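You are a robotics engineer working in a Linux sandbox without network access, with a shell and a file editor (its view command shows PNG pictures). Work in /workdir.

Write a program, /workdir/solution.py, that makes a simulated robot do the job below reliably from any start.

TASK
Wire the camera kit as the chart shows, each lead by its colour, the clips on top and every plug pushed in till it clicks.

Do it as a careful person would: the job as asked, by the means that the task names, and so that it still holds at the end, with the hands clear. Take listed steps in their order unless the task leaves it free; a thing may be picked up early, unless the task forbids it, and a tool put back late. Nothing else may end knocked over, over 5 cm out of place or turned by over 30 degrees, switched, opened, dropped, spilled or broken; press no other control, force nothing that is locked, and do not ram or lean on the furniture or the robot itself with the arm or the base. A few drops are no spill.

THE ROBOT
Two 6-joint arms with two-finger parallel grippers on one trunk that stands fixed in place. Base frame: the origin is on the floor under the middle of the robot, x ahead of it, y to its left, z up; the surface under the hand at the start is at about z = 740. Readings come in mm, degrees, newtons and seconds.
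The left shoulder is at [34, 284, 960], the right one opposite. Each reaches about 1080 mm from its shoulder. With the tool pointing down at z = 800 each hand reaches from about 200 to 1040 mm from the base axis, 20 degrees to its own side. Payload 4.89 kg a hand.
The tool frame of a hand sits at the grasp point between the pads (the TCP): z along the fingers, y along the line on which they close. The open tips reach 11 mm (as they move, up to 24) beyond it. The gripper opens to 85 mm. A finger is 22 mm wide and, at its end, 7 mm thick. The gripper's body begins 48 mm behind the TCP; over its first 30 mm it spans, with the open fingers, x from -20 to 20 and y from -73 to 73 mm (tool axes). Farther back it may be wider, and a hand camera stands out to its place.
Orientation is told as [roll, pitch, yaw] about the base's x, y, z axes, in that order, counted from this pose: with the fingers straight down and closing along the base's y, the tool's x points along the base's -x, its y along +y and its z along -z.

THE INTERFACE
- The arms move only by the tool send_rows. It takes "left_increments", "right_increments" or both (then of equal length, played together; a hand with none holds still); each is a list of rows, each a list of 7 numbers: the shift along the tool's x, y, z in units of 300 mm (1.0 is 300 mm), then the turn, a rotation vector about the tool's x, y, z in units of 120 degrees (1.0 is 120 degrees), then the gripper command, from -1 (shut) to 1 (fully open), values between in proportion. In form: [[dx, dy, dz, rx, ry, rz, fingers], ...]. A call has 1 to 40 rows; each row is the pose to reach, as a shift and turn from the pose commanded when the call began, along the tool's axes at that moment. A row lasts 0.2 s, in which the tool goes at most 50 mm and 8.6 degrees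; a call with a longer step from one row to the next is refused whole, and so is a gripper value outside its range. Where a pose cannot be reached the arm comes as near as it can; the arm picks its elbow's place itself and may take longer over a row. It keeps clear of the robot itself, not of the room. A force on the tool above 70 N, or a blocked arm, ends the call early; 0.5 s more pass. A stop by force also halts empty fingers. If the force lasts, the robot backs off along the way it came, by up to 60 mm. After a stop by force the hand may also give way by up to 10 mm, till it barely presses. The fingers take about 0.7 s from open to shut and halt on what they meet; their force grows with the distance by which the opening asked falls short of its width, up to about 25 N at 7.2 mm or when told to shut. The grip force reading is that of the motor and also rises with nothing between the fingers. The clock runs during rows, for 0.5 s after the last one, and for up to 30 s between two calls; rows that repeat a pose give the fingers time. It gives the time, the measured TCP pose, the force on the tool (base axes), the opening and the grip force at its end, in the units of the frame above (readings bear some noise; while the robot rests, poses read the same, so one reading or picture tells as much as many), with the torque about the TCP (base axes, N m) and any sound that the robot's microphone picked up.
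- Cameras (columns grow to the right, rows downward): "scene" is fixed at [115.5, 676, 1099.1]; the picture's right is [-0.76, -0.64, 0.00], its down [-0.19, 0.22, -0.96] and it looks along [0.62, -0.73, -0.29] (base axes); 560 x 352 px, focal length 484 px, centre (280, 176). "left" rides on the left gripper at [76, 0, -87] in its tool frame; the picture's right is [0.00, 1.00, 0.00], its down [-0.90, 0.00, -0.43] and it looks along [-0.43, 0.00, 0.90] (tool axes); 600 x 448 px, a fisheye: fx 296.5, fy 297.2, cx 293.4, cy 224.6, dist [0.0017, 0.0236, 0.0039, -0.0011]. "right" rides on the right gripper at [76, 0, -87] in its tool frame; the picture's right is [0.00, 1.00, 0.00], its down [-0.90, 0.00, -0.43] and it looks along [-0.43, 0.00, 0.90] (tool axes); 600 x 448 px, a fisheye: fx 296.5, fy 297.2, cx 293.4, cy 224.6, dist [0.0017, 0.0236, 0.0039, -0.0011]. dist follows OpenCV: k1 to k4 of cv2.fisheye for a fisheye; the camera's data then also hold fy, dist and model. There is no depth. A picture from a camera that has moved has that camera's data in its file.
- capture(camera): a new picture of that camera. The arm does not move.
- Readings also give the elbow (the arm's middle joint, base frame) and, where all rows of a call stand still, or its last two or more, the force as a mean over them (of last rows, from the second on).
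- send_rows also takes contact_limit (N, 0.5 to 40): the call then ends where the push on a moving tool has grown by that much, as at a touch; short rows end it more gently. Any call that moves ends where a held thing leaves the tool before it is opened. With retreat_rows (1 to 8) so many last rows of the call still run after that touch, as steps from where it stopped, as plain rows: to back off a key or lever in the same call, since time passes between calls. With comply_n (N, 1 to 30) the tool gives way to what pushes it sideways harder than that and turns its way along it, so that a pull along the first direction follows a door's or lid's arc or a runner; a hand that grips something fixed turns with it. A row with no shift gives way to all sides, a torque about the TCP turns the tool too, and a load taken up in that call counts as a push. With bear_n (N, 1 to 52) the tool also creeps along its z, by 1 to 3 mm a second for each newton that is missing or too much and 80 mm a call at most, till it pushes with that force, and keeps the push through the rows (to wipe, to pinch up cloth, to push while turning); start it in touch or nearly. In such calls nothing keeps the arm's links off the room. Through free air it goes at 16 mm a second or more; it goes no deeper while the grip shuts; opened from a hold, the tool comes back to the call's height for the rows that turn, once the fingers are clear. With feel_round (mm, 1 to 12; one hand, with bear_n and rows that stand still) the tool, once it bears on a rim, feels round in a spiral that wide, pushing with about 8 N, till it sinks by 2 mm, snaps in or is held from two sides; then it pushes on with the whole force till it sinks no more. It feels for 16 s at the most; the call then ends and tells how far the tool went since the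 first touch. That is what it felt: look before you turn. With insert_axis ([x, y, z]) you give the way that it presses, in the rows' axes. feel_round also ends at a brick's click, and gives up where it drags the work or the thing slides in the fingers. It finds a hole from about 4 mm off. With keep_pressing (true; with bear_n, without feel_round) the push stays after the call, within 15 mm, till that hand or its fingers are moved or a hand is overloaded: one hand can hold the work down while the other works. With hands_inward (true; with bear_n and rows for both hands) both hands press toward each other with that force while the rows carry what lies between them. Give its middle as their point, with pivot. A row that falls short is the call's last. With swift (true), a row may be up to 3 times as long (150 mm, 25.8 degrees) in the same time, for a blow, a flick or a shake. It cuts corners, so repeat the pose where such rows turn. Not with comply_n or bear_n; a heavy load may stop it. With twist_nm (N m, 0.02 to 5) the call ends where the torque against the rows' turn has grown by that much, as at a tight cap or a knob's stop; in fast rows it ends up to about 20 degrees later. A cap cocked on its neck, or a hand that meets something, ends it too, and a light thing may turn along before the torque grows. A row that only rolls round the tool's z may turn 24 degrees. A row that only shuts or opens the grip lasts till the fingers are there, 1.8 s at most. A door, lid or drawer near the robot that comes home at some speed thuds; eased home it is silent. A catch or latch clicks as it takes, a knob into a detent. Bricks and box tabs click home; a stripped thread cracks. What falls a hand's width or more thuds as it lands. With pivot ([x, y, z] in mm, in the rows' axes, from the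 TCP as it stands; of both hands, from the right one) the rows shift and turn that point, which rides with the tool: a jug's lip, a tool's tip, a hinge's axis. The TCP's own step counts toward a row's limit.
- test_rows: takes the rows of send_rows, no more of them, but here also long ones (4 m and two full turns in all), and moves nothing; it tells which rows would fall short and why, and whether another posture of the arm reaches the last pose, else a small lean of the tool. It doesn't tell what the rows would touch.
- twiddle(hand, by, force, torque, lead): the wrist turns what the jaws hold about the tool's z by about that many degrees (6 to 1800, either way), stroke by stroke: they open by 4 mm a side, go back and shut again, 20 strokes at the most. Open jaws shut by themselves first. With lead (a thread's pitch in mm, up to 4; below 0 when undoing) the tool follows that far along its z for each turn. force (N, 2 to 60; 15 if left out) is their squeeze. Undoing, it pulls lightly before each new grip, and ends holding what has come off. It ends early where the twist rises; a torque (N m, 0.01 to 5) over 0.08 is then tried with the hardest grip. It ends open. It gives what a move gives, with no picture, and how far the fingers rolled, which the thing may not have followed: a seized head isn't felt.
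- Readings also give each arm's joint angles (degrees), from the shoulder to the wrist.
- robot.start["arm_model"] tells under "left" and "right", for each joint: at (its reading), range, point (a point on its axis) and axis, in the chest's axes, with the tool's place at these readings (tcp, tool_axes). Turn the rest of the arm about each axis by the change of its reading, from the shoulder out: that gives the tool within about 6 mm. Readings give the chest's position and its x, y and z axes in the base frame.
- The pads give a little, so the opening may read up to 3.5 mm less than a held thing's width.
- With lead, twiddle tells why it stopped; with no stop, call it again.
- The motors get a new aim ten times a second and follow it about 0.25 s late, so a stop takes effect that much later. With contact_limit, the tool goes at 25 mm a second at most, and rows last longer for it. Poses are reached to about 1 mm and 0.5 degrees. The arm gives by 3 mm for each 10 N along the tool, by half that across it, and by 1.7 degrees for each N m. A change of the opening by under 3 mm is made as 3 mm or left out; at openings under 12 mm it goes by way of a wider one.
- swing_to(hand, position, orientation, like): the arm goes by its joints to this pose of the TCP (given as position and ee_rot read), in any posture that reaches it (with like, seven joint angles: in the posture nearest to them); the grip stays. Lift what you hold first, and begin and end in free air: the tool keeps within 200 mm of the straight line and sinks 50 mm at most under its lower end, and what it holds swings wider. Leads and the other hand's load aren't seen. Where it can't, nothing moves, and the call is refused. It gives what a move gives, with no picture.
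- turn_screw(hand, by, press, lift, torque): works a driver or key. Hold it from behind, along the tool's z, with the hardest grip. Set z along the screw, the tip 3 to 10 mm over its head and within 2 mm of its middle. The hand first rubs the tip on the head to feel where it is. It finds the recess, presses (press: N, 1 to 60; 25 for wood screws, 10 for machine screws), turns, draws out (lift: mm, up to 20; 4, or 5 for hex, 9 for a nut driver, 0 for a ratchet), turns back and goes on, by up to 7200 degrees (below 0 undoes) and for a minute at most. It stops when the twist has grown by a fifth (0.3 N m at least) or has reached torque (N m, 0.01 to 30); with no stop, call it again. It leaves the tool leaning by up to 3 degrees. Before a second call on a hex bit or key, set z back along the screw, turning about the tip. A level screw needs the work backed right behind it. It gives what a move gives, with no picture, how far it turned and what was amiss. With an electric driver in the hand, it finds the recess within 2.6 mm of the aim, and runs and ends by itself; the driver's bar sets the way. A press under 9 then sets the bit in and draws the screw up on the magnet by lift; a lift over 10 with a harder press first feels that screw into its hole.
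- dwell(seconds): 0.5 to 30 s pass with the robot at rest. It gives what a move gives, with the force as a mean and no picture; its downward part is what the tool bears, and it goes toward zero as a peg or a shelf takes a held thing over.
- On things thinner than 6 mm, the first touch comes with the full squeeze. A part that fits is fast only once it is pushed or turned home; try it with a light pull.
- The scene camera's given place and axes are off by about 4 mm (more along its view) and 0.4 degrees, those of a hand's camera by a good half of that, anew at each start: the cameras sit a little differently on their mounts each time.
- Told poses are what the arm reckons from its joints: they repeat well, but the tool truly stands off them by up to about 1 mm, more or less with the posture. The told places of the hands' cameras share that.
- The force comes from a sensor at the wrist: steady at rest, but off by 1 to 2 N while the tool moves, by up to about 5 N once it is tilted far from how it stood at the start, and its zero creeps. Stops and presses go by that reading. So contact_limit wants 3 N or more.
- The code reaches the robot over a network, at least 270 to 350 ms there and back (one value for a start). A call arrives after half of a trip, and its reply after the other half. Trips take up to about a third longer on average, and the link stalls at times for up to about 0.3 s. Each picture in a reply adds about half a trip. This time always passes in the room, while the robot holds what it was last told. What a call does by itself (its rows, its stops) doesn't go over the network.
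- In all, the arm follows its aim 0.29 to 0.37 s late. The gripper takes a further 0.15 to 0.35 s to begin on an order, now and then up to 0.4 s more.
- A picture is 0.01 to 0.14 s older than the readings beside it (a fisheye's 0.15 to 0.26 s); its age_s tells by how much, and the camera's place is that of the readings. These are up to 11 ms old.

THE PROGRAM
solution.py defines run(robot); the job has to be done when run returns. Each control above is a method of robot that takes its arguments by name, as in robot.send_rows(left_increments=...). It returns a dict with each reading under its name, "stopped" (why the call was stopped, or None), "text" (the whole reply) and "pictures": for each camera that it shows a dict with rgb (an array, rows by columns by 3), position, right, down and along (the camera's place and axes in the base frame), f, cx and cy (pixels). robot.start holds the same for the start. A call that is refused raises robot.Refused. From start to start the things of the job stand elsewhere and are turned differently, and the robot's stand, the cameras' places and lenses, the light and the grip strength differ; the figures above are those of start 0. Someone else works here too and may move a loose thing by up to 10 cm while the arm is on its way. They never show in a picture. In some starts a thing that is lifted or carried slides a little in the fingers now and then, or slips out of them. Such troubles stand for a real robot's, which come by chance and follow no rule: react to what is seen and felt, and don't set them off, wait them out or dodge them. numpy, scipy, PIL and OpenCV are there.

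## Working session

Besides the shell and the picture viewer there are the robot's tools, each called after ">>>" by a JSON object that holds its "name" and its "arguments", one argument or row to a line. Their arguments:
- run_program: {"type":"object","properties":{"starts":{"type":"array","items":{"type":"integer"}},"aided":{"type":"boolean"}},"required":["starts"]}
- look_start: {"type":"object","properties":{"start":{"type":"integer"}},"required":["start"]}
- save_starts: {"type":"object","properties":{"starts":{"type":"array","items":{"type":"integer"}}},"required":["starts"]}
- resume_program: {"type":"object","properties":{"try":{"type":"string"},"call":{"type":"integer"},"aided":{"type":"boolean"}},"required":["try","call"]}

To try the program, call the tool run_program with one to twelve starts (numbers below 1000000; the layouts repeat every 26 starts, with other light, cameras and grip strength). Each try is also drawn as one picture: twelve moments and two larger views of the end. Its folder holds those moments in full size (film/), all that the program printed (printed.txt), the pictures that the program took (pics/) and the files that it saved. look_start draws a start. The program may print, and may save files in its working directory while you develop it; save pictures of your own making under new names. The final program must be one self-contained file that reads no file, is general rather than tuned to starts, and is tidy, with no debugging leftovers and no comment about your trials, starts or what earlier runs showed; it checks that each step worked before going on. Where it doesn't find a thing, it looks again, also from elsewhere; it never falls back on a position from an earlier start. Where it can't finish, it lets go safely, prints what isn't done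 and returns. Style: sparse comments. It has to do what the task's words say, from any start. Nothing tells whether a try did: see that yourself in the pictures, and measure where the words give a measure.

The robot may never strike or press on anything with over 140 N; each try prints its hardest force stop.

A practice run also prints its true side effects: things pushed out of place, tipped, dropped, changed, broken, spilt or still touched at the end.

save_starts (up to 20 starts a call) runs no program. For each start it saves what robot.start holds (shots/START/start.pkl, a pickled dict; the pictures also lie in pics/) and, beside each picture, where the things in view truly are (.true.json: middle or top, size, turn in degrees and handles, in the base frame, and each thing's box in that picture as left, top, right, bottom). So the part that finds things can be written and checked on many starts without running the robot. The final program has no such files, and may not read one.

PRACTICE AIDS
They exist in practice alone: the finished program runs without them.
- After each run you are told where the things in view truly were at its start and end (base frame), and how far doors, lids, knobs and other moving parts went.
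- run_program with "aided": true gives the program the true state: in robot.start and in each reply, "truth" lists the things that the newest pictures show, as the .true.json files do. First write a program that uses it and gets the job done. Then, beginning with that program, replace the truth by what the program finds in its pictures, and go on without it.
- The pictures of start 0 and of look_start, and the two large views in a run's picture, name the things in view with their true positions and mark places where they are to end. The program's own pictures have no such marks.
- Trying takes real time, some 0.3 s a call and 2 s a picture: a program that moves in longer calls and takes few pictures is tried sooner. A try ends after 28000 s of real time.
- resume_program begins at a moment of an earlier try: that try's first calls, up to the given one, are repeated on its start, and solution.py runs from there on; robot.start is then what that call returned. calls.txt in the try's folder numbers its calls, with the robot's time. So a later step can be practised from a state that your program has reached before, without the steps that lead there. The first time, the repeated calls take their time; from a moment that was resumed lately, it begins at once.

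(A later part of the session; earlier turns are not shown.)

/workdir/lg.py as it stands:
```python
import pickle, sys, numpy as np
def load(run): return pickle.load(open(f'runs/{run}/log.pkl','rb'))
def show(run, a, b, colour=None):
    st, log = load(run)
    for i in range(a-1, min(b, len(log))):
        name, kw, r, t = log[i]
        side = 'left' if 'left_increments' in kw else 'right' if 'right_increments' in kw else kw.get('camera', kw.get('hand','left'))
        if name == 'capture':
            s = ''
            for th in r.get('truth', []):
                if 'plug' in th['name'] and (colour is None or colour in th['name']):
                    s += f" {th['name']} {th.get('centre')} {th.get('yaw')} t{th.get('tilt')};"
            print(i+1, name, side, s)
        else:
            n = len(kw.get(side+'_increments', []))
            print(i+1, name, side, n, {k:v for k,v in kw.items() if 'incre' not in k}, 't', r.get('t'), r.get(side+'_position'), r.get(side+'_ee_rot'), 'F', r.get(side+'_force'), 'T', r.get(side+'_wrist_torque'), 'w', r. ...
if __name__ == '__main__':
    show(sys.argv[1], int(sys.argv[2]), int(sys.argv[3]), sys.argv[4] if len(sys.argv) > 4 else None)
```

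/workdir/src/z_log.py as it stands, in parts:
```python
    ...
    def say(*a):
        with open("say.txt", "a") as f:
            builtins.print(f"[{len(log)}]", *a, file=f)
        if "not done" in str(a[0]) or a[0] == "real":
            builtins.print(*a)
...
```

```bash
cd /workdir && cat > sm.py <<'EOF'
"""Summary of runs by their debug prints."""
import glob, re, sys, pickle, numpy as np
for d in sorted(sum((glob.glob('runs/'+a+'*') for a in sys.argv[1:]),[]), key=lambda d:(d[5:8], int(d.split('start')[1]))):
    t=open(d+'/say.txt').read(); st,log=pickle.load(open(d+'/log.pkl','rb'))
    heard=[str(x[2].get('heard')) for x in log if x[2].get('heard')]
    n=lambda p: len(re.findall(p,t))
    stops=[x[2]['stopped'] for x in log if x[2].get('stopped') and 'contact' not in str(x[2]['stopped']) and 'touch' not in str(x[2]['stopped'])]
    print(d[5:], 't', round(max(x[2].get('t',0) for x in log)), 'steps', n(r'\] order'), 'shift', n('pull plan'), 'stopped', n('pull stopped'), 'nopull', n('no pull'), 'nohold', n('no hold'), 'gone', n('gone'), 'carryfail', n('carry failed'), 'looks', n('nose moved'), 'first', n(r'in 0 0.9'), 'retry', n(r'  in ')-n(r'in 0 0.9'), 'tilt', n(r'home -?[36]'), 'press', n(r'\] press'), 'heard', {h:heard.count(h) for h in set(heard)}, set(stops) or '', 'NOT DONE' if 'not done' in t else '')
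EOF
python3 sm.py 015; grep -v order runs/015_start6/say.txt | cut -c1-190
```

```text
015_start3 t 793 steps 24 shift 12 stopped 0 nopull 0 nohold 1 gone 0 carryfail 0 looks 12 first 10 retry 0 tilt 1 press 0 heard {'snap': 10, 'thud': 1} {"stopped in row 9 (right hand): the force on the tool changed by as much as was asked; the commanded pose now lies on the row's line, as far along as the tool got", "stopped in row 8 (right hand): the force on the tool changed by as much as was asked; the commanded pose now lies on the row's line, as far along as the tool got", "stopped in row 4 (left hand): the force on the tool changed by as much as was asked; the commanded pose now lies on the row's line, as far along as the tool got", "stopped in row 5 (left hand): the force on the tool changed by as much as was asked; the commanded pose now lies on the row's line, as far along as the tool got", "stopped in row 7 (left hand): the force on the tool changed by as much as was asked; the commanded pose now lies on the row's line, as far along as the tool got", "stopped in row 7 (right hand): the force on the tool changed by as much as was asked; the commanded pose now lies on the row's line, as far along as the tool got"} 
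015_start5 t 575 steps 14 shift 2 stopped 0 nopull 0 nohold 0 gone 0 carryfail 0 looks 12 first 10 retry 3 tilt 0 press 0 heard {'snap': 10} {"stopped in row 9 (right hand): the force on the tool changed by as much as was asked; the commanded pose now lies on the row's line, as far along as the tool got", "stopped in row 8 (right hand): the force on the tool changed by as much as was asked; the commanded pose now lies on the row's line, as far along as the tool got", "stopped in row 5 (left hand): the force on the tool changed by as much as was asked; the commanded pose now lies on the row's line, as far along as the tool got", "stopped in row 7 (left hand): the force on the tool changed by as much as was asked; the commanded pose now lies on the row's line, as far along as the tool got", "stopped in row 7 (right hand): the force on the tool changed by as much as was asked; the commanded pose now lies on the row's line, as far along as the tool got", "stopped in row 8 (left hand): the force on the tool changed by as much as was asked; the commanded pose now lies on the row's line, as far along as the tool got"} 
015_start6 t 900 steps 34 shift 17 stopped 0 nopull 5 nohold 12 gone 0 carryfail 1 looks 11 first 9 retry 0 tilt 0 press 0 heard {'snap': 9, 'thud': 1} {"stopped in row 9 (right hand): the force on the tool changed by as much as was asked; the commanded pose now lies on the row's line, as far along as the tool got", "stopped in row 8 (right hand): the force on the tool changed by as much as was asked; the commanded pose now lies on the row's line, as far along as the tool got", 'stopped in row 2 (right hand): the held thing left the tool; the commanded pose is now the measured one', "stopped in row 4 (left hand): the force on the tool changed by as much as was asked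; the commanded pose now lies on the row's line, as far along as the tool got", "stopped in row 5 (left hand): the force on the tool changed by as much as was asked; the commanded pose now lies on the row's line, as far along as the tool got", "stopped in row 7 (left hand): the force on the tool changed by as much as was asked; the commanded pose now lies on the row's line, as far along as the tool got", "stopped in row 7 (right hand): the force on the tool changed by as much as was asked; the commanded pose now lies on the row's line, as far along as the tool got"} NOT DONE
015_start7 t 496 steps 11 shift 1 stopped 0 nopull 0 nohold 0 gone 0 carryfail 0 looks 10 first 10 retry 0 tilt 0 press 0 heard {'snap': 10} {"stopped in row 7 (left hand): the force on the tool changed by as much as was asked; the commanded pose now lies on the row's line, as far along as the tool got", "stopped in row 7 (right hand): the force on the tool changed by as much as was asked; the commanded pose now lies on the row's line, as far along as the tool got", "stopped in row 9 (right hand): the force on the tool changed by as much as was asked; the commanded pose now lies on the row's line, as far along as the tool got", "stopped in row 8 (right hand): the force on the tool changed by as much as was asked; the commanded pose now lies on the row's line, as far along as the tool got"} 
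015_start8 t 495 steps 12 shift 2 stopped 0 nopull 0 nohold 0 gone 0 carryfail 0 looks 10 first 10 retry 0 tilt 1 press 0 heard {'snap': 10} {"stopped in row 9 (right hand): the force on the tool changed by as much as was asked; the commanded pose now lies on the row's line, as far along as the tool got", "stopped in row 8 (right hand): the force on the tool changed by as much as was asked; the commanded pose now lies on the row's line, as far along as the tool got", "stopped in row 5 (left hand): the force on the tool changed by as much as was asked; the commanded pose now lies on the row's line, as far along as the tool got", "stopped in row 7 (left hand): the force on the tool changed by as much as was asked; the commanded pose now lies on the row's line, as far along as the tool got", "stopped in row 7 (right hand): the force on the tool changed by as much as was asked; the commanded pose now lies on the row's line, as far along as the tool got"} 
015_start9 t 517 steps 11 shift 1 stopped 1 nopull 0 nohold 0 gone 0 carryfail 0 looks 10 first 10 retry 0 tilt 0 press 0 heard {'snap': 10} {"stopped in row 9 (right hand): the force on the tool changed by as much as was asked; the commanded pose now lies on the row's line, as far along as the tool got", "stopped in row 8 (right hand): the force on the tool changed by as much as was asked; the commanded pose now lies on the row's line, as far along as the tool got", "stopped in row 7 (left hand): the force on the tool changed by as much as was asked; the commanded pose now lies on the row's line, as far along as the tool got", "stopped in row 7 (right hand): the force on the tool changed by as much as was asked; the commanded pose now lies on the row's line, as far along as the tool got", "stopped in row 8 (left hand): the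 force on the tool changed by as much as was asked; the commanded pose now lies on the row's line, as far along as the tool got"} 
015_start10 t 498 steps 12 shift 0 stopped 0 nopull 0 nohold 0 gone 0 carryfail 2 looks 10 first 10 retry 0 tilt 0 press 0 heard {'snap': 10} {"stopped in row 9 (right hand): the force on the tool changed by as much as was asked; the commanded pose now lies on the row's line, as far along as the tool got", "stopped in row 14 (left hand): the force on the tool changed by as much as was asked; the commanded pose now lies on the row's line, as far along as the tool got", "stopped in row 8 (right hand): the force on the tool changed by as much as was asked; the commanded pose now lies on the row's line, as far along as the tool got", "stopped in row 5 (left hand): the force on the tool changed by as much as was asked; the commanded pose now lies on the row's line, as far along as the tool got", "stopped in row 7 (left hand): the force on the tool changed by as much as was asked; the commanded pose now lies on the row's line, as far along as the tool got", "stopped in row 7 (right hand): the force on the tool changed by as much as was asked; the commanded pose now lies on the row's line, as far along as the tool got"} 
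015_start11 t 477 steps 10 shift 0 stopped 0 nopull 0 nohold 0 gone 0 carryfail 0 looks 10 first 10 retry 9 tilt 0 press 0 heard {'snap': 10} {"stopped in row 9 (right hand): the force on the tool changed by as much as was asked; the commanded pose now lies on the row's line, as far along as the tool got", "stopped in row 8 (right hand): the force on the tool changed by as much as was asked; the commanded pose now lies on the row's line, as far along as the tool got", "stopped in row 7 (left hand): the force on the tool changed by as much as was asked; the commanded pose now lies on the row's line, as far along as the tool got", "stopped in row 7 (right hand): the force on the tool changed by as much as was asked; the commanded pose now lies on the row's line, as far along as the tool got", "stopped in row 8 (left hand): the force on the tool changed by as much as was asked; the commanded pose now lies on the row's line, as far along as the tool got"} 
015_start12 t 519 steps 15 shift 4 stopped 0 nopull 0 nohold 3 gone 0 carryfail 0 looks 11 first 10 retry 0 tilt 0 press 0 heard {'snap': 10} {"stopped in row 9 (right hand): the force on the tool changed by as much as was asked; the commanded pose now lies on the row's line, as far along as the tool got", "stopped in row 8 (right hand): the force on the tool changed by as much as was asked; the commanded pose now lies on the row's line, as far along as the tool got", "stopped in row 4 (left hand): the force on the tool changed by as much as was asked; the commanded pose now lies on the row's line, as far along as the tool got", "stopped in row 5 (left hand): the force on the tool changed by as much as was asked; the commanded pose now lies on the row's line, as far along as the tool got", "stopped in row 7 (left hand): the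 force on the tool changed by as much as was asked; the commanded pose now lies on the row's line, as far along as the tool got", "stopped in row 7 (right hand): the force on the tool changed by as much as was asked; the commanded pose now lies on the row's line, as far along as the tool got"} 
015_start13 t 601 steps 17 shift 5 stopped 0 nopull 0 nohold 1 gone 2 carryfail 0 looks 10 first 10 retry 0 tilt 0 press 0 heard {'snap': 10} {"stopped in row 9 (right hand): the force on the tool changed by as much as was asked; the commanded pose now lies on the row's line, as far along as the tool got", "stopped in row 8 (right hand): the force on the tool changed by as much as was asked; the commanded pose now lies on the row's line, as far along as the tool got", "stopped in row 5 (left hand): the force on the tool changed by as much as was asked; the commanded pose now lies on the row's line, as far along as the tool got", "stopped in row 7 (left hand): the force on the tool changed by as much as was asked; the commanded pose now lies on the row's line, as far along as the tool got", "stopped in row 7 (right hand): the force on the tool changed by as much as was asked; the commanded pose now lies on the row's line, as far along as the tool got"} 
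015_start14 t 460 steps 10 shift 0 stopped 0 nopull 0 nohold 0 gone 0 carryfail 0 looks 10 first 10 retry 0 tilt 0 press 0 heard {'snap': 10} {"stopped in row 7 (left hand): the force on the tool changed by as much as was asked; the commanded pose now lies on the row's line, as far along as the tool got", "stopped in row 7 (right hand): the force on the tool changed by as much as was asked; the commanded pose now lies on the row's line, as far along as the tool got", "stopped in row 9 (right hand): the force on the tool changed by as much as was asked; the commanded pose now lies on the row's line, as far along as the tool got", "stopped in row 8 (right hand): the force on the tool changed by as much as was asked; the commanded pose now lies on the row's line, as far along as the tool got"} 
015_start15 t 551 steps 14 shift 4 stopped 0 nopull 0 nohold 0 gone 0 carryfail 0 looks 10 first 10 retry 2 tilt 0 press 0 heard {'snap': 10} {"stopped in row 6 (left hand): the force on the tool changed by as much as was asked; the commanded pose now lies on the row's line, as far along as the tool got", "stopped in row 9 (right hand): the force on the tool changed by as much as was asked; the commanded pose now lies on the row's line, as far along as the tool got", "stopped in row 8 (right hand): the force on the tool changed by as much as was asked; the commanded pose now lies on the row's line, as far along as the tool got", "stopped in row 5 (left hand): the force on the tool changed by as much as was asked; the commanded pose now lies on the row's line, as far along as the tool got", "stopped in row 7 (left hand): the force on the tool changed by as much as was asked; the commanded pose now lies on the row's line, as far along as the tool got", "stopped in row 7 (right hand): the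 force on the tool changed by as much as was asked; the commanded pose now lies on the row's line, as far along as the tool got"} 
[9] yellow 0 [('port 2', [-134.0, 210.0], -29, 0.83, True), ('YARD', [-75.0, 324.0], -27, 0.85, True)]
[11]   close [-133.6  211. ] -26 0.85 [0. 0.] ('left', 0, -5.0)
[15]   take -0.1 13.9
[17]   nose moved [-2.  -0.1 -0.7] dip -1.6 match 0.79 socket [-2.7  0.   0. ] 0.98 True 0.45
[19]   in 0 0.9 6.7 [-2.6  1.7 -0.6] []
[20]   home 0 [14.1 -0.4  0.1] [-21.1   1.7   4.3] ['snap']
[25] yellow 0 [('YARD', [-76.0, 291.0], 53, 0.83, True)]
[27]   close [-74.  292.2] 50 0.84 [0. 0.] ('left', 0, -5.0)
[31]   take -0.2 13.9
[33]   nose moved [  1.9  -0.5 -11.5] dip -24.4 match 0.67 socket [-4.   0.4  0. ] 1.0 True 1.09
[40] yellow 1 [('YARD', [-105.0, 193.0], 31, 0.82, True)]
[42]   close [-102.9  193.5] 33 0.85 [0. 0.] ('left', 0, -5.0)
[46]   take 0.0 13.9
[48]   nose moved [ 0.2 -0.1 -4.6] dip -4.0 match 0.67 socket [-4.5  0.5  0. ] 1.0 True 0.69
[50]   in 0 0.9 6.4 [-5.  -0.5  1.2] []
[51]   home 0 [13.4 -0.3  0.9] [-24.9   1.    4.5] ['snap']
[58] red 0 [('port 1', [-45.0, -86.0], 5, 0.89, True), ('DOOR', [-66.0, 39.0], 10, 0.91, True)]
[60]   close [-43.5 -85.8] 3 0.87 [0. 0.] ('left', 0, -5.0)
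[64]   take -0.3 13.9
[66]   nose moved [-0.6 -0.1 -0.3] dip -1.1 match 0.82 socket [-3.3 -0.1  0. ] 0.87 True 0.65
[68]   in 0 0.9 7.8 [-4.  -0.8  0.1] []
[69]   home 0 [14.6  0.1 -0.1] [-21.2   1.8   4.4] ['snap']
[74] red 0 [('DOOR', [-69.0, 39.0], 9, 0.85, True)]
[76]   close [-65.3  38.9] 8 0.87 [0. 0.] ('left', 0, -5.0)
[80]   take -0.2 13.9
[82]   nose moved [-0.3 -0.1 -0.6] dip -1.0 match 0.7 socket [-4.3  1.5  0. ] 1.0 True 0.72
[84]   in 0 0.9 7.0 [-3.6 -0.6  0.5] []
[85]   home 0 [13.9  0.2 -0.3] [-21.2  -0.6   4.5] ['snap']
[90] green 0 [('port 4', [-121.0, -242.0], -41, 0.87, True), ('TILL', [-64.0, -35.0], -45, 0.88, False)]
[92]   close [-121.4 -241.4] -41 0.89 [0. 0.] ('left', 0, -5.0)
[96]   take 0.0 13.9
[98]   nose moved [-0.5 -0.2 -0.1] dip -1.0 match 0.78 socket [-2.7  0.1  0. ] 0.99 True 0.49
[100]   in 0 0.9 6.8 [-3.8  0.5 -2.1] []
[101]   home 0 [14.3 -0.2 -0.2] [-21.    1.2   2.1] ['snap']
[106] green 0 [('TILL', [-64.0, -37.0], -45, 0.88, False)]
[108]   close [-64.8 -38.5] -44 0.89 [  0. 169.] None
[108]   pull plan green [-65. -38.] -44 [-48. -80.] back 0 turn 14 raised True cost 1.33 28
[110]   no hold 6.9 19.9
[114] green 1 [('TILL', [-65.0, -38.0], -44, 0.89, False)]
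[116]   close [-66.2 -37. ] -50 0.89 [  0. 165.] None
[116]   pull plan green [-71. -32.] -50 [-50. -82.] back 7 turn 20 raised True cost 1.43 21
[119]   take 6.3 13.9
[126] green 2 [('TILL', [-98.0, -113.0], -75, 0.78, True)]
[128]   close [ -99.5 -112.7] -70 0.8 [0. 0.] ('left', 0, -5.0)
[132]   take -0.1 13.9
[134]   nose moved [-2.8 -0.4  5. ] dip 10.2 match 0.62 socket [-3.5 -0.8  0. ] 1.0 True 0.64
[143] green 3 [('TILL', [-47.0, 163.0], 121, 0.86, False)]
[145]   close [-52.9 168.2] 131 0.77 [ 1. 27.] None
[145]   no pull
[147] green 4 [('TILL', [-53.0, 168.0], 131, 0.77, False)]
[149]   close [-52.9 168.2] 131 0.77 [ 0. 31.] None
[149]   pull plan green [-67. 185.] -49 [-15. -85.] back -22 turn -100 raised True cost 1.84 44
[151]   no hold 14.1 19.9
[155] green 5 [('TILL', [-53.0, 168.0], 131, 0.77, False)]
[157]   close [-52.9 168.2] 131 0.77 [ 2. 38.] None
[157]   pull plan green [-67. 185.] -49 [-15. -85.] back -22 turn -100 raised True cost 1.69 44
[159]   no hold 12.8 19.9
[163] green 6 [('TILL', [-53.0, 168.0], 131, 0.77, False)]
[165]   close [-55.4 170.5] 130 0.78 [ 5. 70.] None
[165]   no pull
[167] green 7 [('TILL', [-55.0, 170.0], 130, 0.78, False)]
[169]   close [-55.4 170.5] 130 0.78 [ 7. 70.] None
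[169]   no pull
[171] green 8 [('TILL', [-55.0, 170.0], 130, 0.78, False)]
[173]   close [-54.3 169.6] 133 0.77 [ 3. 59.] None
[173]   pull plan green [-69. 186.] -47 [ -7. -92.] back -22 turn -100 raised True cost 3.87 48
[175]   no hold 11.9 19.9
[179] green 9 [('TILL', [-54.0, 170.0], 133, 0.77, False)]
[181]   close [-54.3 169.6] 133 0.77 [ 3. 59.] None
[181]   pull plan green [-69. 186.] -47 [ -7. -92.] back -22 turn -100 raised True cost 3.51 48
[183]   no hold 13.6 19.9
[187] green 10 [('TILL', [-54.0, 170.0], 133, 0.77, False)]
[189]   close [-55.9 168.8] 131 0.78 [ 1. 52.] None
[189]   no pull
[192] black 0 [('SUPPLY', [-81.0, -472.0], 13, 0.82, True), ('DC IN', [-110.0, -348.0], 14, 0.82, True)]
[194]   close [ -78.5 -471.2] 14 0.91 [0. 0.] ('right', 0, -5.0)
[198]   take 0.3 12.8
[200]   nose moved [ 0.2 -0.1 -0.1] dip -0.2 match 0.7 socket [-0.4  1.   0. ] 1.0 True 0.55
[202]   in 0 0.9 3.5 [ 1.2 -0.6 -0.8] []
[203]   home 0 [10.2  0.2 -0.6] [-0.6 -0.7 -3.9] ['snap']
[207] black 0 [('DC IN', [-110.0, -345.0], 6, 0.85, True)]
[209]   close [-108.5 -344.6] 6 0.92 [0. 0.] ('right', 0, -5.0)
[213]   take 0.0 12.8
[215]   nose moved [-0.6 -0.1 -1.1] dip -2.8 match 0.7 socket [-1.7 -0.2  0. ] 1.0 True 0.66
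[217]   in 0 0.9 4.4 [-1.9 -0.9 -1. ] []
[218]   home 0 [11.3  0.2 -0.9] [ 1.8 -0.1 -4. ] ['snap']
[222] blue 0 [('UPLINK', [-107.0, -7.0], 18, 0.73, False), ('RECORDER', [-110.0, -292.0], -44, 0.83, True)]
[224]   close [-108.5 -291.2] -42 0.88 [0. 0.] ('right', 0, -5.0)
[228]   take 0.1 13.9
[229]   carry failed [ 0.4 -0.5 -0.9] 0.0 stopped in row 2 (right hand): the held thing left the tool; the commanded pose is now the measured one
[234] blue 1 [('UPLINK', [-107.0, -8.0], 18, 0.73, False), ('RECORDER', [-109.0, -290.0], -37, 0.83, True)]
[236]   close [-107.1 -289. ] -39 0.88 [0. 0.] ('right', 0, -5.0)
[240]   take 0.3 13.9
[242]   nose moved [-0.   0.1 -0.9] dip 0.8 match 0.79 socket [-1.3  0.5  0. ] 0.92 True 0.49
[244]   in 0 0.9 5.7 [-5.8 -1.2 -0.9] []
[245]   home 0 [12.4  0.3  0.2] [-25.8  -3.6   4. ] ['snap']
[250] blue 0 [('UPLINK', [-111.0, -8.0], 28, 0.74, False)]
[253]   close [-107.8   -9.2] 29 0.75 [ 91. 259.] None
[253]   pull plan blue [-108.   -9.] 29 [   8. -112.] back 0 turn 0 raised True cost 1.4 52
[255]   no hold 14.7 19.9
[259] blue 1 [('UPLINK', [-110.0, -10.0], 31, 0.74, False)]
[261]   close [-107.7   -9.8] 31 0.75 [ 92. 247.] None
[261]   pull plan blue [-146.  -33.] 35 [   7. -111.] back 45 turn -1 raised False cost 1.6 52
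[263]   cable [-146.  -33.] 35 1.0 0
[267]   take 0.0 3.1
[274] blue 2 [('UPLINK', [-99.0, -116.0], 25, 0.86, True)]
[276]   close [ -96.8 -116. ] 23 0.88 [0. 0.] ('left', 0, -5.0)
[280]   take 0.0 13.9
[282]   nose moved [-0.6 -0.  -0.2] dip -0.7 match 0.85 socket [-2.7 -2.   0. ] 1.0 True 0.52
[284]   in 0 0.9 6.8 [-3.2  1.8 -0.4] []
[285]   home 0 [14.3 -0.1  0. ] [-20.9   2.    2.1] ['snap']
[290] green 11 [('TILL', [-54.0, 168.0], 123, 0.86, False)]
[292]   close [-55.6 168.9] 134 0.79 [ 4. 59.] None
[292]   pull plan green [-71. 185.] -46 [-15. -76.] back -22 turn -100 raised True cost 4.44 44
[294]   no hold 8.9 19.9
[298] green 12 [('TILL', [-56.0, 169.0], 134, 0.79, False)]
[300]   close [-58.1 168.4] 131 0.79 [ 1. 44.] None
[300]   pull plan green [-73. 185.] 131 [  1. -45.] back -22 turn -100 raised True cost 4.71 44
[302]   no hold 8.6 19.9
[306] green 13 [('TILL', [-58.0, 168.0], 131, 0.79, False)]
[308]   close [-58.1 168.4] 131 0.79 [ 4. 44.] None
[308]   pull plan green [-73. 185.] 131 [  1. -37.] back -22 turn -100 raised True cost 4.08 44
[310]   no hold 8.5 19.9
[314] green 14 [('TILL', [-58.0, 168.0], 131, 0.79, False)]
[316]   close [-57.8 168.4] 129 0.79 [11. 39.] None
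[316]   no pull
[318] green 15 [('TILL', [-58.0, 168.0], 129, 0.79, False)]
[320]   close [-58.7 168.1] 133 0.8 [ 2. 45.] None
[320]   pull plan green [-64. 174.] -47 [-28. -58.] back -8 turn -100 raised True cost 2.55 44
[322]   no hold 6.9 20.4
[326] green 16 [('TILL', [-59.0, 168.0], 133, 0.8, False)]
[328]   close [-58.6 168.2] 129 0.8 [ 4. 29.] None
[328]   pull plan green [-68. 180.] -51 [-18. -68.] back -15 turn -99 raised True cost 5.91 44
[330]   no hold 7.1 19.9
[334] green 17 [('TILL', [-59.0, 168.0], 129, 0.8, False)]
[336]   close [-59.4 167.7] 134 0.8 [ 3. 29.] None
[336]   pull plan green [-59. 168.] -46 [-40. -40.] back 0 turn -100 raised True cost 1.28 44
[339]   take 4.9 13.9
[346] green 18 [('TILL', [-66.0, 127.0], 129, 0.78, False)]
[348]   close [-64.5 128.3] 131 0.81 [ 0. 51.] None
[348]   pull plan green [-74. 140.] -49 [ -9. -44.] back -15 turn -100 raised False cost 1.9 40
[352]   take 0.0 13.9
[359] green 19 [('TILL', [-64.0, 94.0], 116, 0.79, False)]
[361]   close [-62.3  93.9] 109 0.75 [ 0. 43.] None
[361]   pull plan green [-65. 101.] 109 [-22.  -4.] back -8 turn -79 raised True cost 1.64 40
[363]   no hold 11.9 19.9
[367] green 20 [('TILL', [-62.0, 94.0], 109, 0.75, False)]
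[369]   close [-61.4  94.4] 118 0.77 [ 0. 26.] None
[369]   pull plan green [-58.  88.] -62 [-49.   3.] back 7 turn -88 raised False cost 3.52 40
[373]   take 3.0 13.9
[373] not done: debug cap
[373] real 2526 in calls 2413 pictures 86 288
```

```bash
cd /workdir && sed -i "s/and 'contact' not in str(x\[2\]\['stopped'\]) and 'touch' not in str(x\[2\]\['stopped'\])/and 'as was asked' not in x[2]['stopped']/; s/stops=\[x\[2\]\['stopped'\]/stops=[x[2]['stopped'].split(': ')[-1][:30]/" sm.py && python3 rp.py 015_start6:106,108,126,134,143,145,253,359,33 && python3 lg.py 015_start6 128 145 green | cut -c1-260
```

```text
128 capture left  green plug [684.0, 78.0, 749.0] -162.0 t77; green plug [769.0, 108.0, 766.0] -90.0 t90;
129 send_rows left 4 {} t 308.6 [680.9, 83.8, 785.6] [0.1, -5.0, -69.9] F [-0.8, 0.4, 0.4] T [-0.02, -0.1, 0.01] w 19.9 None | None
130 send_rows left 7 {'contact_limit': 5} t 311.0 [681.1, 83.2, 765.1] [0.1, -5.0, -69.9] F [-0.1, 1.0, 1.3] T [-0.14, -0.04, 0.0] w 19.9 None | stopped in row 7 (left hand): the force on the tool changed by as much as was asked; the commanded pose now lies on
131 send_rows left 1 {} t 312.0 [681.0, 83.3, 766.2] [0.1, -5.1, -69.9] F [0.1, 0.4, 0.5] T [-0.04, 0.02, -0.01] w 19.9 None | None
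132 send_rows left 1 {} t 313.5 [681.1, 83.3, 766.3] [0.1, -5.1, -69.9] F [0.0, 0.7, 0.3] T [-0.09, 0.0, -0.01] w 13.9 None | None
133 send_rows left 20 {'contact_limit': 6} t 331.2 [731.6, 280.1, 785.9] [0.0, -5.0, -0.2] F [0.3, 1.8, 0.7] T [-0.24, 0.04, -0.03] w 13.9 None | None
134 capture left  green plug [737.0, 281.0, 769.0] -91.0 t77; green plug [769.0, 108.0, 766.0] -90.0 t90;
135 send_rows left 1 {} t 332.9 [731.7, 280.1, 786.0] [0.0, -5.0, -0.2] F [0.1, 1.7, 0.5] T [-0.23, 0.0, -0.02] w 13.9 None | None
136 send_rows left 7 {'contact_limit': 6} t 338.2 [670.3, 280.6, 783.5] [0.0, -5.1, -0.2] F [-0.8, 1.2, 0.5] T [-0.13, -0.12, -0.02] w 13.9 None | None
137 send_rows left 5 {'contact_limit': 4} t 340.4 [670.5, 280.9, 766.3] [0.0, -5.1, -0.2] F [-0.6, 0.7, 0.2] T [-0.07, -0.09, -0.01] w 13.9 None | stopped in row 5 (left hand): the force on the tool changed by as much as was asked; the commanded pose now lies 
138 send_rows left 1 {} t 341.9 [670.5, 280.9, 766.3] [0.0, -5.0, -0.2] F [-0.8, 0.8, 0.0] T [-0.08, -0.11, 0.0] w 31.9 None | None
139 send_rows left 4 {} t 343.6 [670.2, 280.8, 850.9] [0.0, -5.1, -0.2] F [-0.6, 0.8, -0.9] T [-0.1, -0.09, -0.01] w 31.9 None | None
140 send_rows left 6 {} t 345.7 [602.3, 194.7, 1042.1] [0.2, -0.2, -0.5] F [1.7, 0.9, -5.1] T [-0.03, -0.2, 0.0] w 19.9 None | None
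141 capture left  green plug [627.0, 228.0, 990.0] -72.0 t23; green plug [768.0, 109.0, 767.0] -93.0 t88;
142 send_rows left 5 {} t 349.4 [633.2, 364.4, 1043.1] [-0.2, 0.2, -0.5] F [-0.1, 0.8, -0.1] T [-0.1, 0.0, 0.0] w 19.9 thud | None
143 capture left  green plug [727.0, 366.0, 757.0] -150.0 t113; green plug [767.0, 109.0, 767.0] -95.0 t88;
144 send_rows left 17 {} t 355.5 [731.1, 364.0, 875.8] [0.1, -5.3, 121.3] F [-1.4, 0.9, -0.4] T [-0.13, -0.19, -0.01] w 19.9 None | None
145 capture left  green plug [727.0, 366.0, 757.0] -150.0 t113; green plug [767.0, 109.0, 767.0] -95.0 t88;
```

View /workdir/v/s.png

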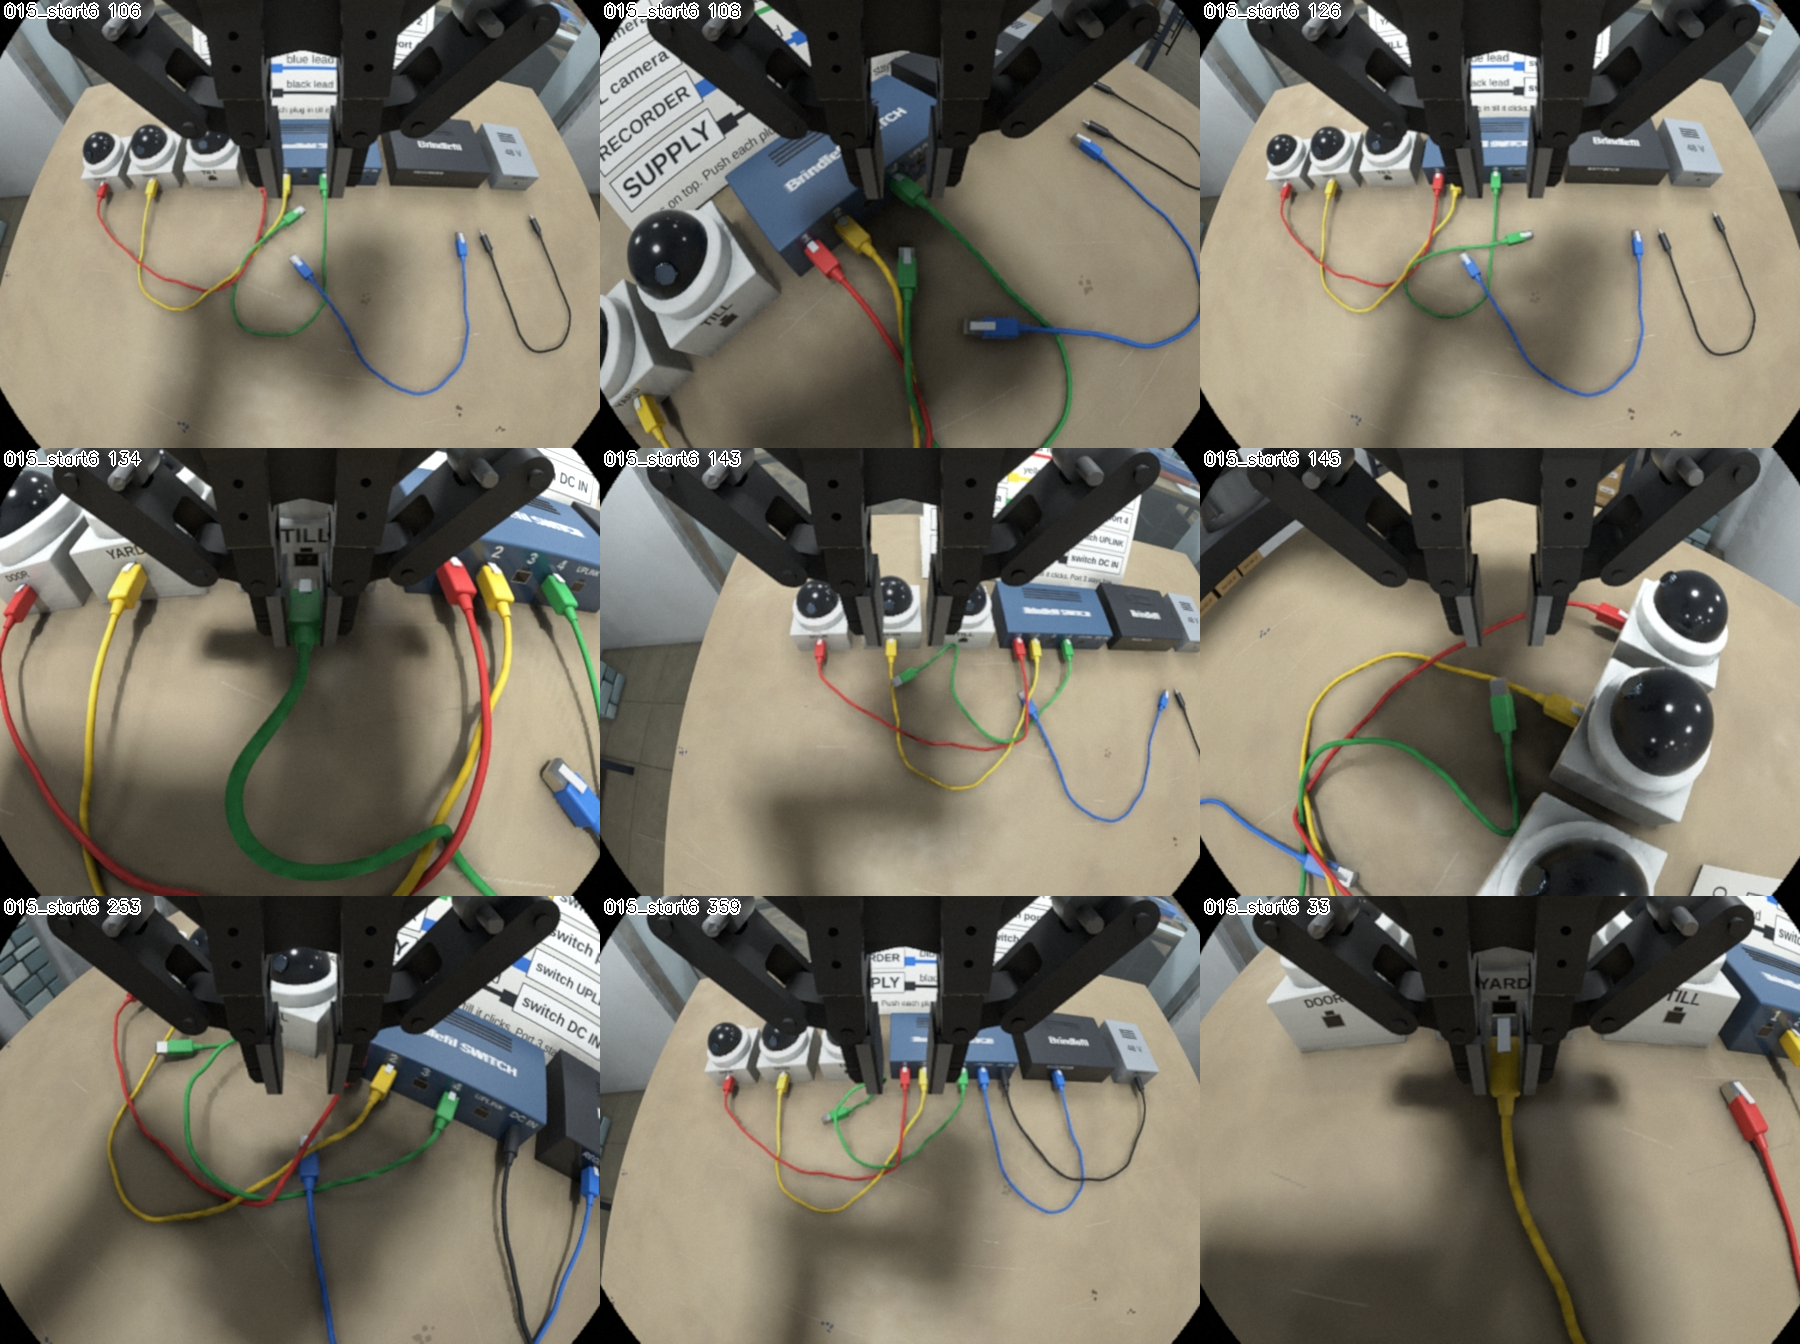

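```bash
cd /workdir && grep -v order runs/015_start3/say.txt | cut -c1-170 | grep -v "  in \|  home 0"; python3 - <<'EOF'
import pickle
st,log=pickle.load(open('/workdir/runs/015_start3/log.pkl','rb'))
print([i+1 for i,x in enumerate(log) if 'thud' in str(x[2].get('heard'))])
EOF
python3 rp.py 015_start6:141,128
```

```text
[9] red 0 [('port 1', [-143.0, -97.0], 6, 0.89, True), ('DOOR', [-131.0, 45.0], 9, 0.89, True)]
[11]   close [-141.3  -96.1] 7 0.9 [0. 0.] ('left', 0, -5.0)
[15]   take -0.4 14.1
[17]   nose moved [-0.5  0.1 -0.1] dip -0.3 match 0.86 socket [-1.5  0.5  0. ] 1.0 True 0.69
[25] red 0 [('DOOR', [-131.0, 50.0], -7, 0.89, True)]
[27]   close [-129.1   49.6] -7 0.9 [0. 0.] ('left', 0, -5.0)
[31]   take -0.6 14.1
[33]   nose moved [-0.9 -0.1 -0.5] dip -2.0 match 0.82 socket [-1.1  1.4  0. ] 1.0 True 0.68
[41] green 0 [('port 4', [-71.0, -146.0], 23, 0.88, True), ('TILL', [-126.0, -30.0], 21, 0.88, True)]
[43]   close [ -69.7 -145.1] 24 0.89 [0. 0.] ('left', 0, -5.0)
[47]   take -0.6 14.1
[49]   nose moved [-0.5  0.1  0.1] dip 0.2 match 0.82 socket [-1.4  0.3  0. ] 1.0 True 0.59
[57] green 0 [('TILL', [-126.0, -29.0], 16, 0.88, True)]
[59]   close [-124.8  -28.5] 17 0.9 [0. 0.] ('left', 0, -5.0)
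[63]   take -0.3 14.1
[65]   nose moved [-0.4  0.   0.3] dip 0.7 match 0.73 socket [-1.4 -0.6  0. ] 1.0 True 0.76
[73] blue 0 [('RECORDER', [-79.0, -313.0], -2, 0.86, True), ('UPLINK', [-89.0, -106.0], 1, 0.88, False)]
[75]   close [ -77.3 -312.2] -1 0.87 [0. 0.] ('left', 0, -5.0)
[79]   take -0.7 14.1
[81]   nose moved [-0.2  0.   0. ] dip -0.0 match 0.85 socket [-1.8  0.4  0. ] 1.0 True 0.48
[89] blue 0 [('UPLINK', [-88.0, -105.0], 1, 0.88, False)]
[91]   close [ -87.1 -105.5] 0 0.88 [  0. 145.] None
[91]   pull plan blue [ -87. -106.] 0 [ -8. -40.] back 0 turn 0 raised True cost 0.84 30
[93]   no hold 11.8 19.9
[97] blue 1 [('UPLINK', [-90.0, -102.0], -6, 0.88, False)]
[99]   close [ -89.4 -103.4] -8 0.88 [  8. 142.] None
[99]   pull plan blue [ -89. -103.] -8 [ -8. -48.] back 0 turn 0 raised True cost 0.95 26
[102]   take 5.5 14.1
[109] blue 2 [('UPLINK', [-90.0, -103.0], -5, 0.88, False)]
[111]   close [ -88.8 -103.1] -7 0.88 [  0. 147.] None
[111]   pull plan blue [ -89. -103.] -7 [ -8. -40.] back 0 turn 0 raised True cost 1.01 29
[114]   take 5.7 14.1
[121] blue 3 [('UPLINK', [-90.0, -103.0], -5, 0.88, False)]
[123]   close [ -89.4 -103.3] -7 0.88 [  0. 144.] None
[123]   pull plan blue [ -96. -102.] -7 [ -8. -40.] back 7 turn 0 raised True cost 1.04 29
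[126]   take 5.7 14.4
[133] blue 4 [('UPLINK', [-98.0, -104.0], -8, 0.89, False)]
[135]   close [ -96.3 -103.8] -10 0.88 [  0. 140.] None
[135]   pull plan blue [-110. -101.] -10 [  0. -40.] back 14 turn 0 raised True cost 1.49 28
[138]   take 5.5 14.1
[145] blue 5 [('UPLINK', [-100.0, -105.0], -7, 0.89, False)]
[147]   close [ -98.8 -104.4] -9 0.88 [  0. 142.] None
[147]   pull plan blue [-106. -103.] -9 [  8. -40.] back 7 turn 0 raised True cost 0.9 32
[150]   take 5.0 14.4
[157] blue 6 [('UPLINK', [-95.0, -104.0], -6, 0.88, False)]
[159]   close [ -93.5 -104.5] -7 0.88 [  0. 142.] None
[159]   pull plan blue [ -86. -106.] -7 [  0. -40.] back -8 turn 0 raised True cost 0.92 29
[162]   take 4.9 14.1
[169] blue 7 [('UPLINK', [-94.0, -104.0], -6, 0.88, False)]
[171]   close [ -92.6 -104.2] -8 0.88 [  0. 140.] None
[171]   pull plan blue [ -78. -106.] -8 [  0. -40.] back -15 turn 0 raised True cost 1.59 33
[174]   take 4.7 14.1
[181] blue 8 [('UPLINK', [-91.0, -104.0], -6, 0.88, False)]
[183]   close [ -90.1 -104.3] -8 0.88 [  0. 141.] None
[183]   pull plan blue [ -97. -103.] -8 [  0. -40.] back 7 turn 0 raised True cost 1.07 33
[186]   take 5.6 14.1
[193] blue 9 [('UPLINK', [-91.0, -104.0], -5, 0.88, False)]
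[195]   close [ -90.6 -104.5] -7 0.88 [  0. 141.] None
[195]   pull plan blue [ -98. -104.] -7 [  0. -40.] back 7 turn 0 raised True cost 1.37 37
[198]   take 5.5 14.4
[206] black 0 [('SUPPLY', [-181.0, -353.0], -19, 0.85, True), ('DC IN', [-133.0, -233.0], -24, 0.87, False)]
[208]   close [-180.9 -353.1] -19 0.92 [0. 0.] ('right', 0, -5.0)
[212]   take -0.9 12.7
[214]   nose moved [1.  0.1 0.2] dip 0.2 match 0.69 socket [-3.1  0.7  0. ] 1.0 True 0.59
[221] black 0 [('DC IN', [-124.0, -227.0], 26, 0.83, True)]
[223]   close [-123.  -226.9] 25 0.91 [0. 0.] ('right', 0, -5.0)
[227]   take -0.8 12.7
[229]   nose moved [ 0.8 -0.   0.4] dip 0.7 match 0.7 socket [-2.2 -0.3  0. ] 1.0 True 0.67
[238] yellow 0 [('YARD', [-173.0, 332.0], -6, 0.86, True), ('port 2', [-188.0, 204.0], -7, 0.86, True)]
[240]   close [-172.1  332.5] -7 0.87 [0. 0.] ('left', 0, -5.0)
[244]   take -0.5 14.1
[246]   nose moved [-1.2  0.1 -0.2] dip 0.4 match 0.73 socket [-1.   0.2  0. ] 1.0 True 0.64
[254] yellow 0 [('port 2', [-189.0, 201.0], 0, 0.83, True)]
[256]   close [-187.   202.1] 2 0.87 [1. 0.] ('left', 0, -5.0)
[260]   take -0.3 14.1
[262]   nose moved [-0.4  0.  -1.9] dip -4.0 match 0.8 socket [-1.5  0.6  0. ] 1.0 True 0.58
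[270] blue 10 [('UPLINK', [-92.0, -103.0], -7, 0.88, False)]
[272]   close [ -91.7 -103.3] -9 0.88 [  0. 143.] None
[272]   pull plan blue [-106. -101.] -9 [-64. -48.] back 14 turn 0 raised True cost 1.59 45
[275]   take 5.2 14.4
[282] blue 11 [('UPLINK', [-109.0, -99.0], 3, 0.86, False)]
[284]   close [-107.4  -99.2] 6 0.89 [  0. 132.] None
[284]   pull plan blue [-99. -98.] 6 [-32. -40.] back -8 turn 0 raised True cost 1.45 29
[287]   take 4.5 14.1
[294] blue 12 [('UPLINK', [-119.0, -115.0], -2, 0.86, True)]
[296]   close [-117.3 -116. ] 0 0.88 [0. 3.] ('left', 0, -5.0)
[300]   take -0.3 14.1
[302]   nose moved [-0.   0.1  2.7] dip 10.0 match 0.77 socket [-1.5 -0.9  0. ] 1.0 True 0.55
[309] blue 13 [('UPLINK', [-126.0, -143.0], -21, 0.88, True)]
[311]   close [-125.3 -144.1] -18 0.87 [0. 0.] ('left', 0, -5.0)
[315]   take -0.6 14.1
[317]   nose moved [-0.2  0.   3.6] dip 10.7 match 0.71 socket [-1.6 -1.2  0. ] 1.0 True 0.53
[324] blue 14 [('UPLINK', [-121.0, -132.0], -13, 0.87, True)]
[326]   close [-118.6 -133.1] -10 0.88 [0. 0.] ('left', 0, -5.0)
[330]   take -0.5 14.1
[332]   nose moved [-1.1 -0.1  4. ] dip 8.8 match 0.76 socket [-1.6 -1.4  0. ] 1.0 True 0.31
[337]   home -3.5 [17.2  0.2 -1.8] [-9.  -0.2 -8.1] ['snap']
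[347] real 2466 in calls 2377 pictures 66 228
[280]
```

View /workdir/v/s.png

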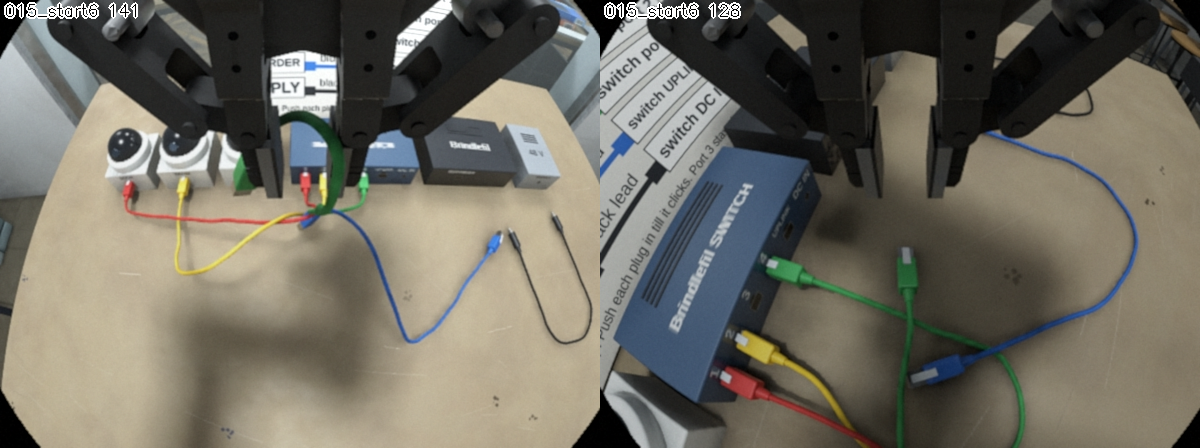

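```bash
cd /workdir && python3 rp.py 015_start3:57,73,89,91,270,272,282,302,324 && python3 lg.py 015_start3 272 282 blue | cut -c1-220
```

```text
272 capture left  blue plug [743.0, 41.0, 747.0] -99.0 t86; blue plug [818.0, -105.0, 766.0] -90.0 t90;
273 send_rows left 5 {} t 630.3 [724.2, 43.2, 784.3] [0.1, 0.1, -8.6] F [0.3, -0.3, 0.6] T [0.06, 0.04, 0.0] w 19.6 None | None
274 send_rows left 4 {'contact_limit': 5} t 632.9 [723.5, 42.7, 769.5] [0.1, 0.0, -8.7] F [0.8, 0.0, 0.9] T [0.04, 0.0, -0.01] w 19.9 None | None
275 send_rows left 1 {} t 634.4 [723.5, 42.8, 769.7] [0.1, 0.0, -8.6] F [0.5, 0.1, 1.2] T [0.01, 0.05, -0.01] w 14.4 None | None
276 send_rows left 4 {'contact_limit': 6} t 636.6 [696.0, 46.7, 778.9] [0.1, 0.0, -8.7] F [0.7, -0.9, 0.0] T [0.14, 0.05, -0.01] w 14.4 None | None
277 send_rows left 8 {'contact_limit': 6} t 642.3 [659.9, -4.4, 783.3] [-0.2, 0.0, -9.1] F [1.3, 0.4, 0.2] T [0.03, 0.1, -0.03] w 14.4 None | None
278 send_rows left 5 {'contact_limit': 4} t 644.3 [660.1, -5.2, 769.3] [-0.2, 0.0, -9.1] F [1.3, 0.2, 0.3] T [0.07, 0.09, -0.03] w 14.1 None | stopped in row 5 (left hand): the force on the tool changed by as much as was
279 send_rows left 1 {} t 645.8 [659.2, -4.5, 769.9] [-0.2, 0.0, -9.1] F [0.6, -0.1, 0.0] T [0.04, 0.05, -0.01] w 31.9 None | None
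280 send_rows left 4 {} t 647.6 [659.3, -4.6, 851.3] [-0.2, 0.0, -9.1] F [0.3, -0.1, -0.6] T [0.04, 0.04, -0.01] w 31.9 thud | None
281 send_rows left 5 {} t 649.6 [648.4, -57.0, 1042.9] [0.4, -0.1, 0.2] F [0.4, 0.1, -0.6] T [0.0, 0.07, -0.01] w 19.9 None | None
282 capture left  blue plug [728.0, 46.0, 748.0] -83.0 t81; blue plug [818.0, -105.0, 766.0] -90.0 t90;
```

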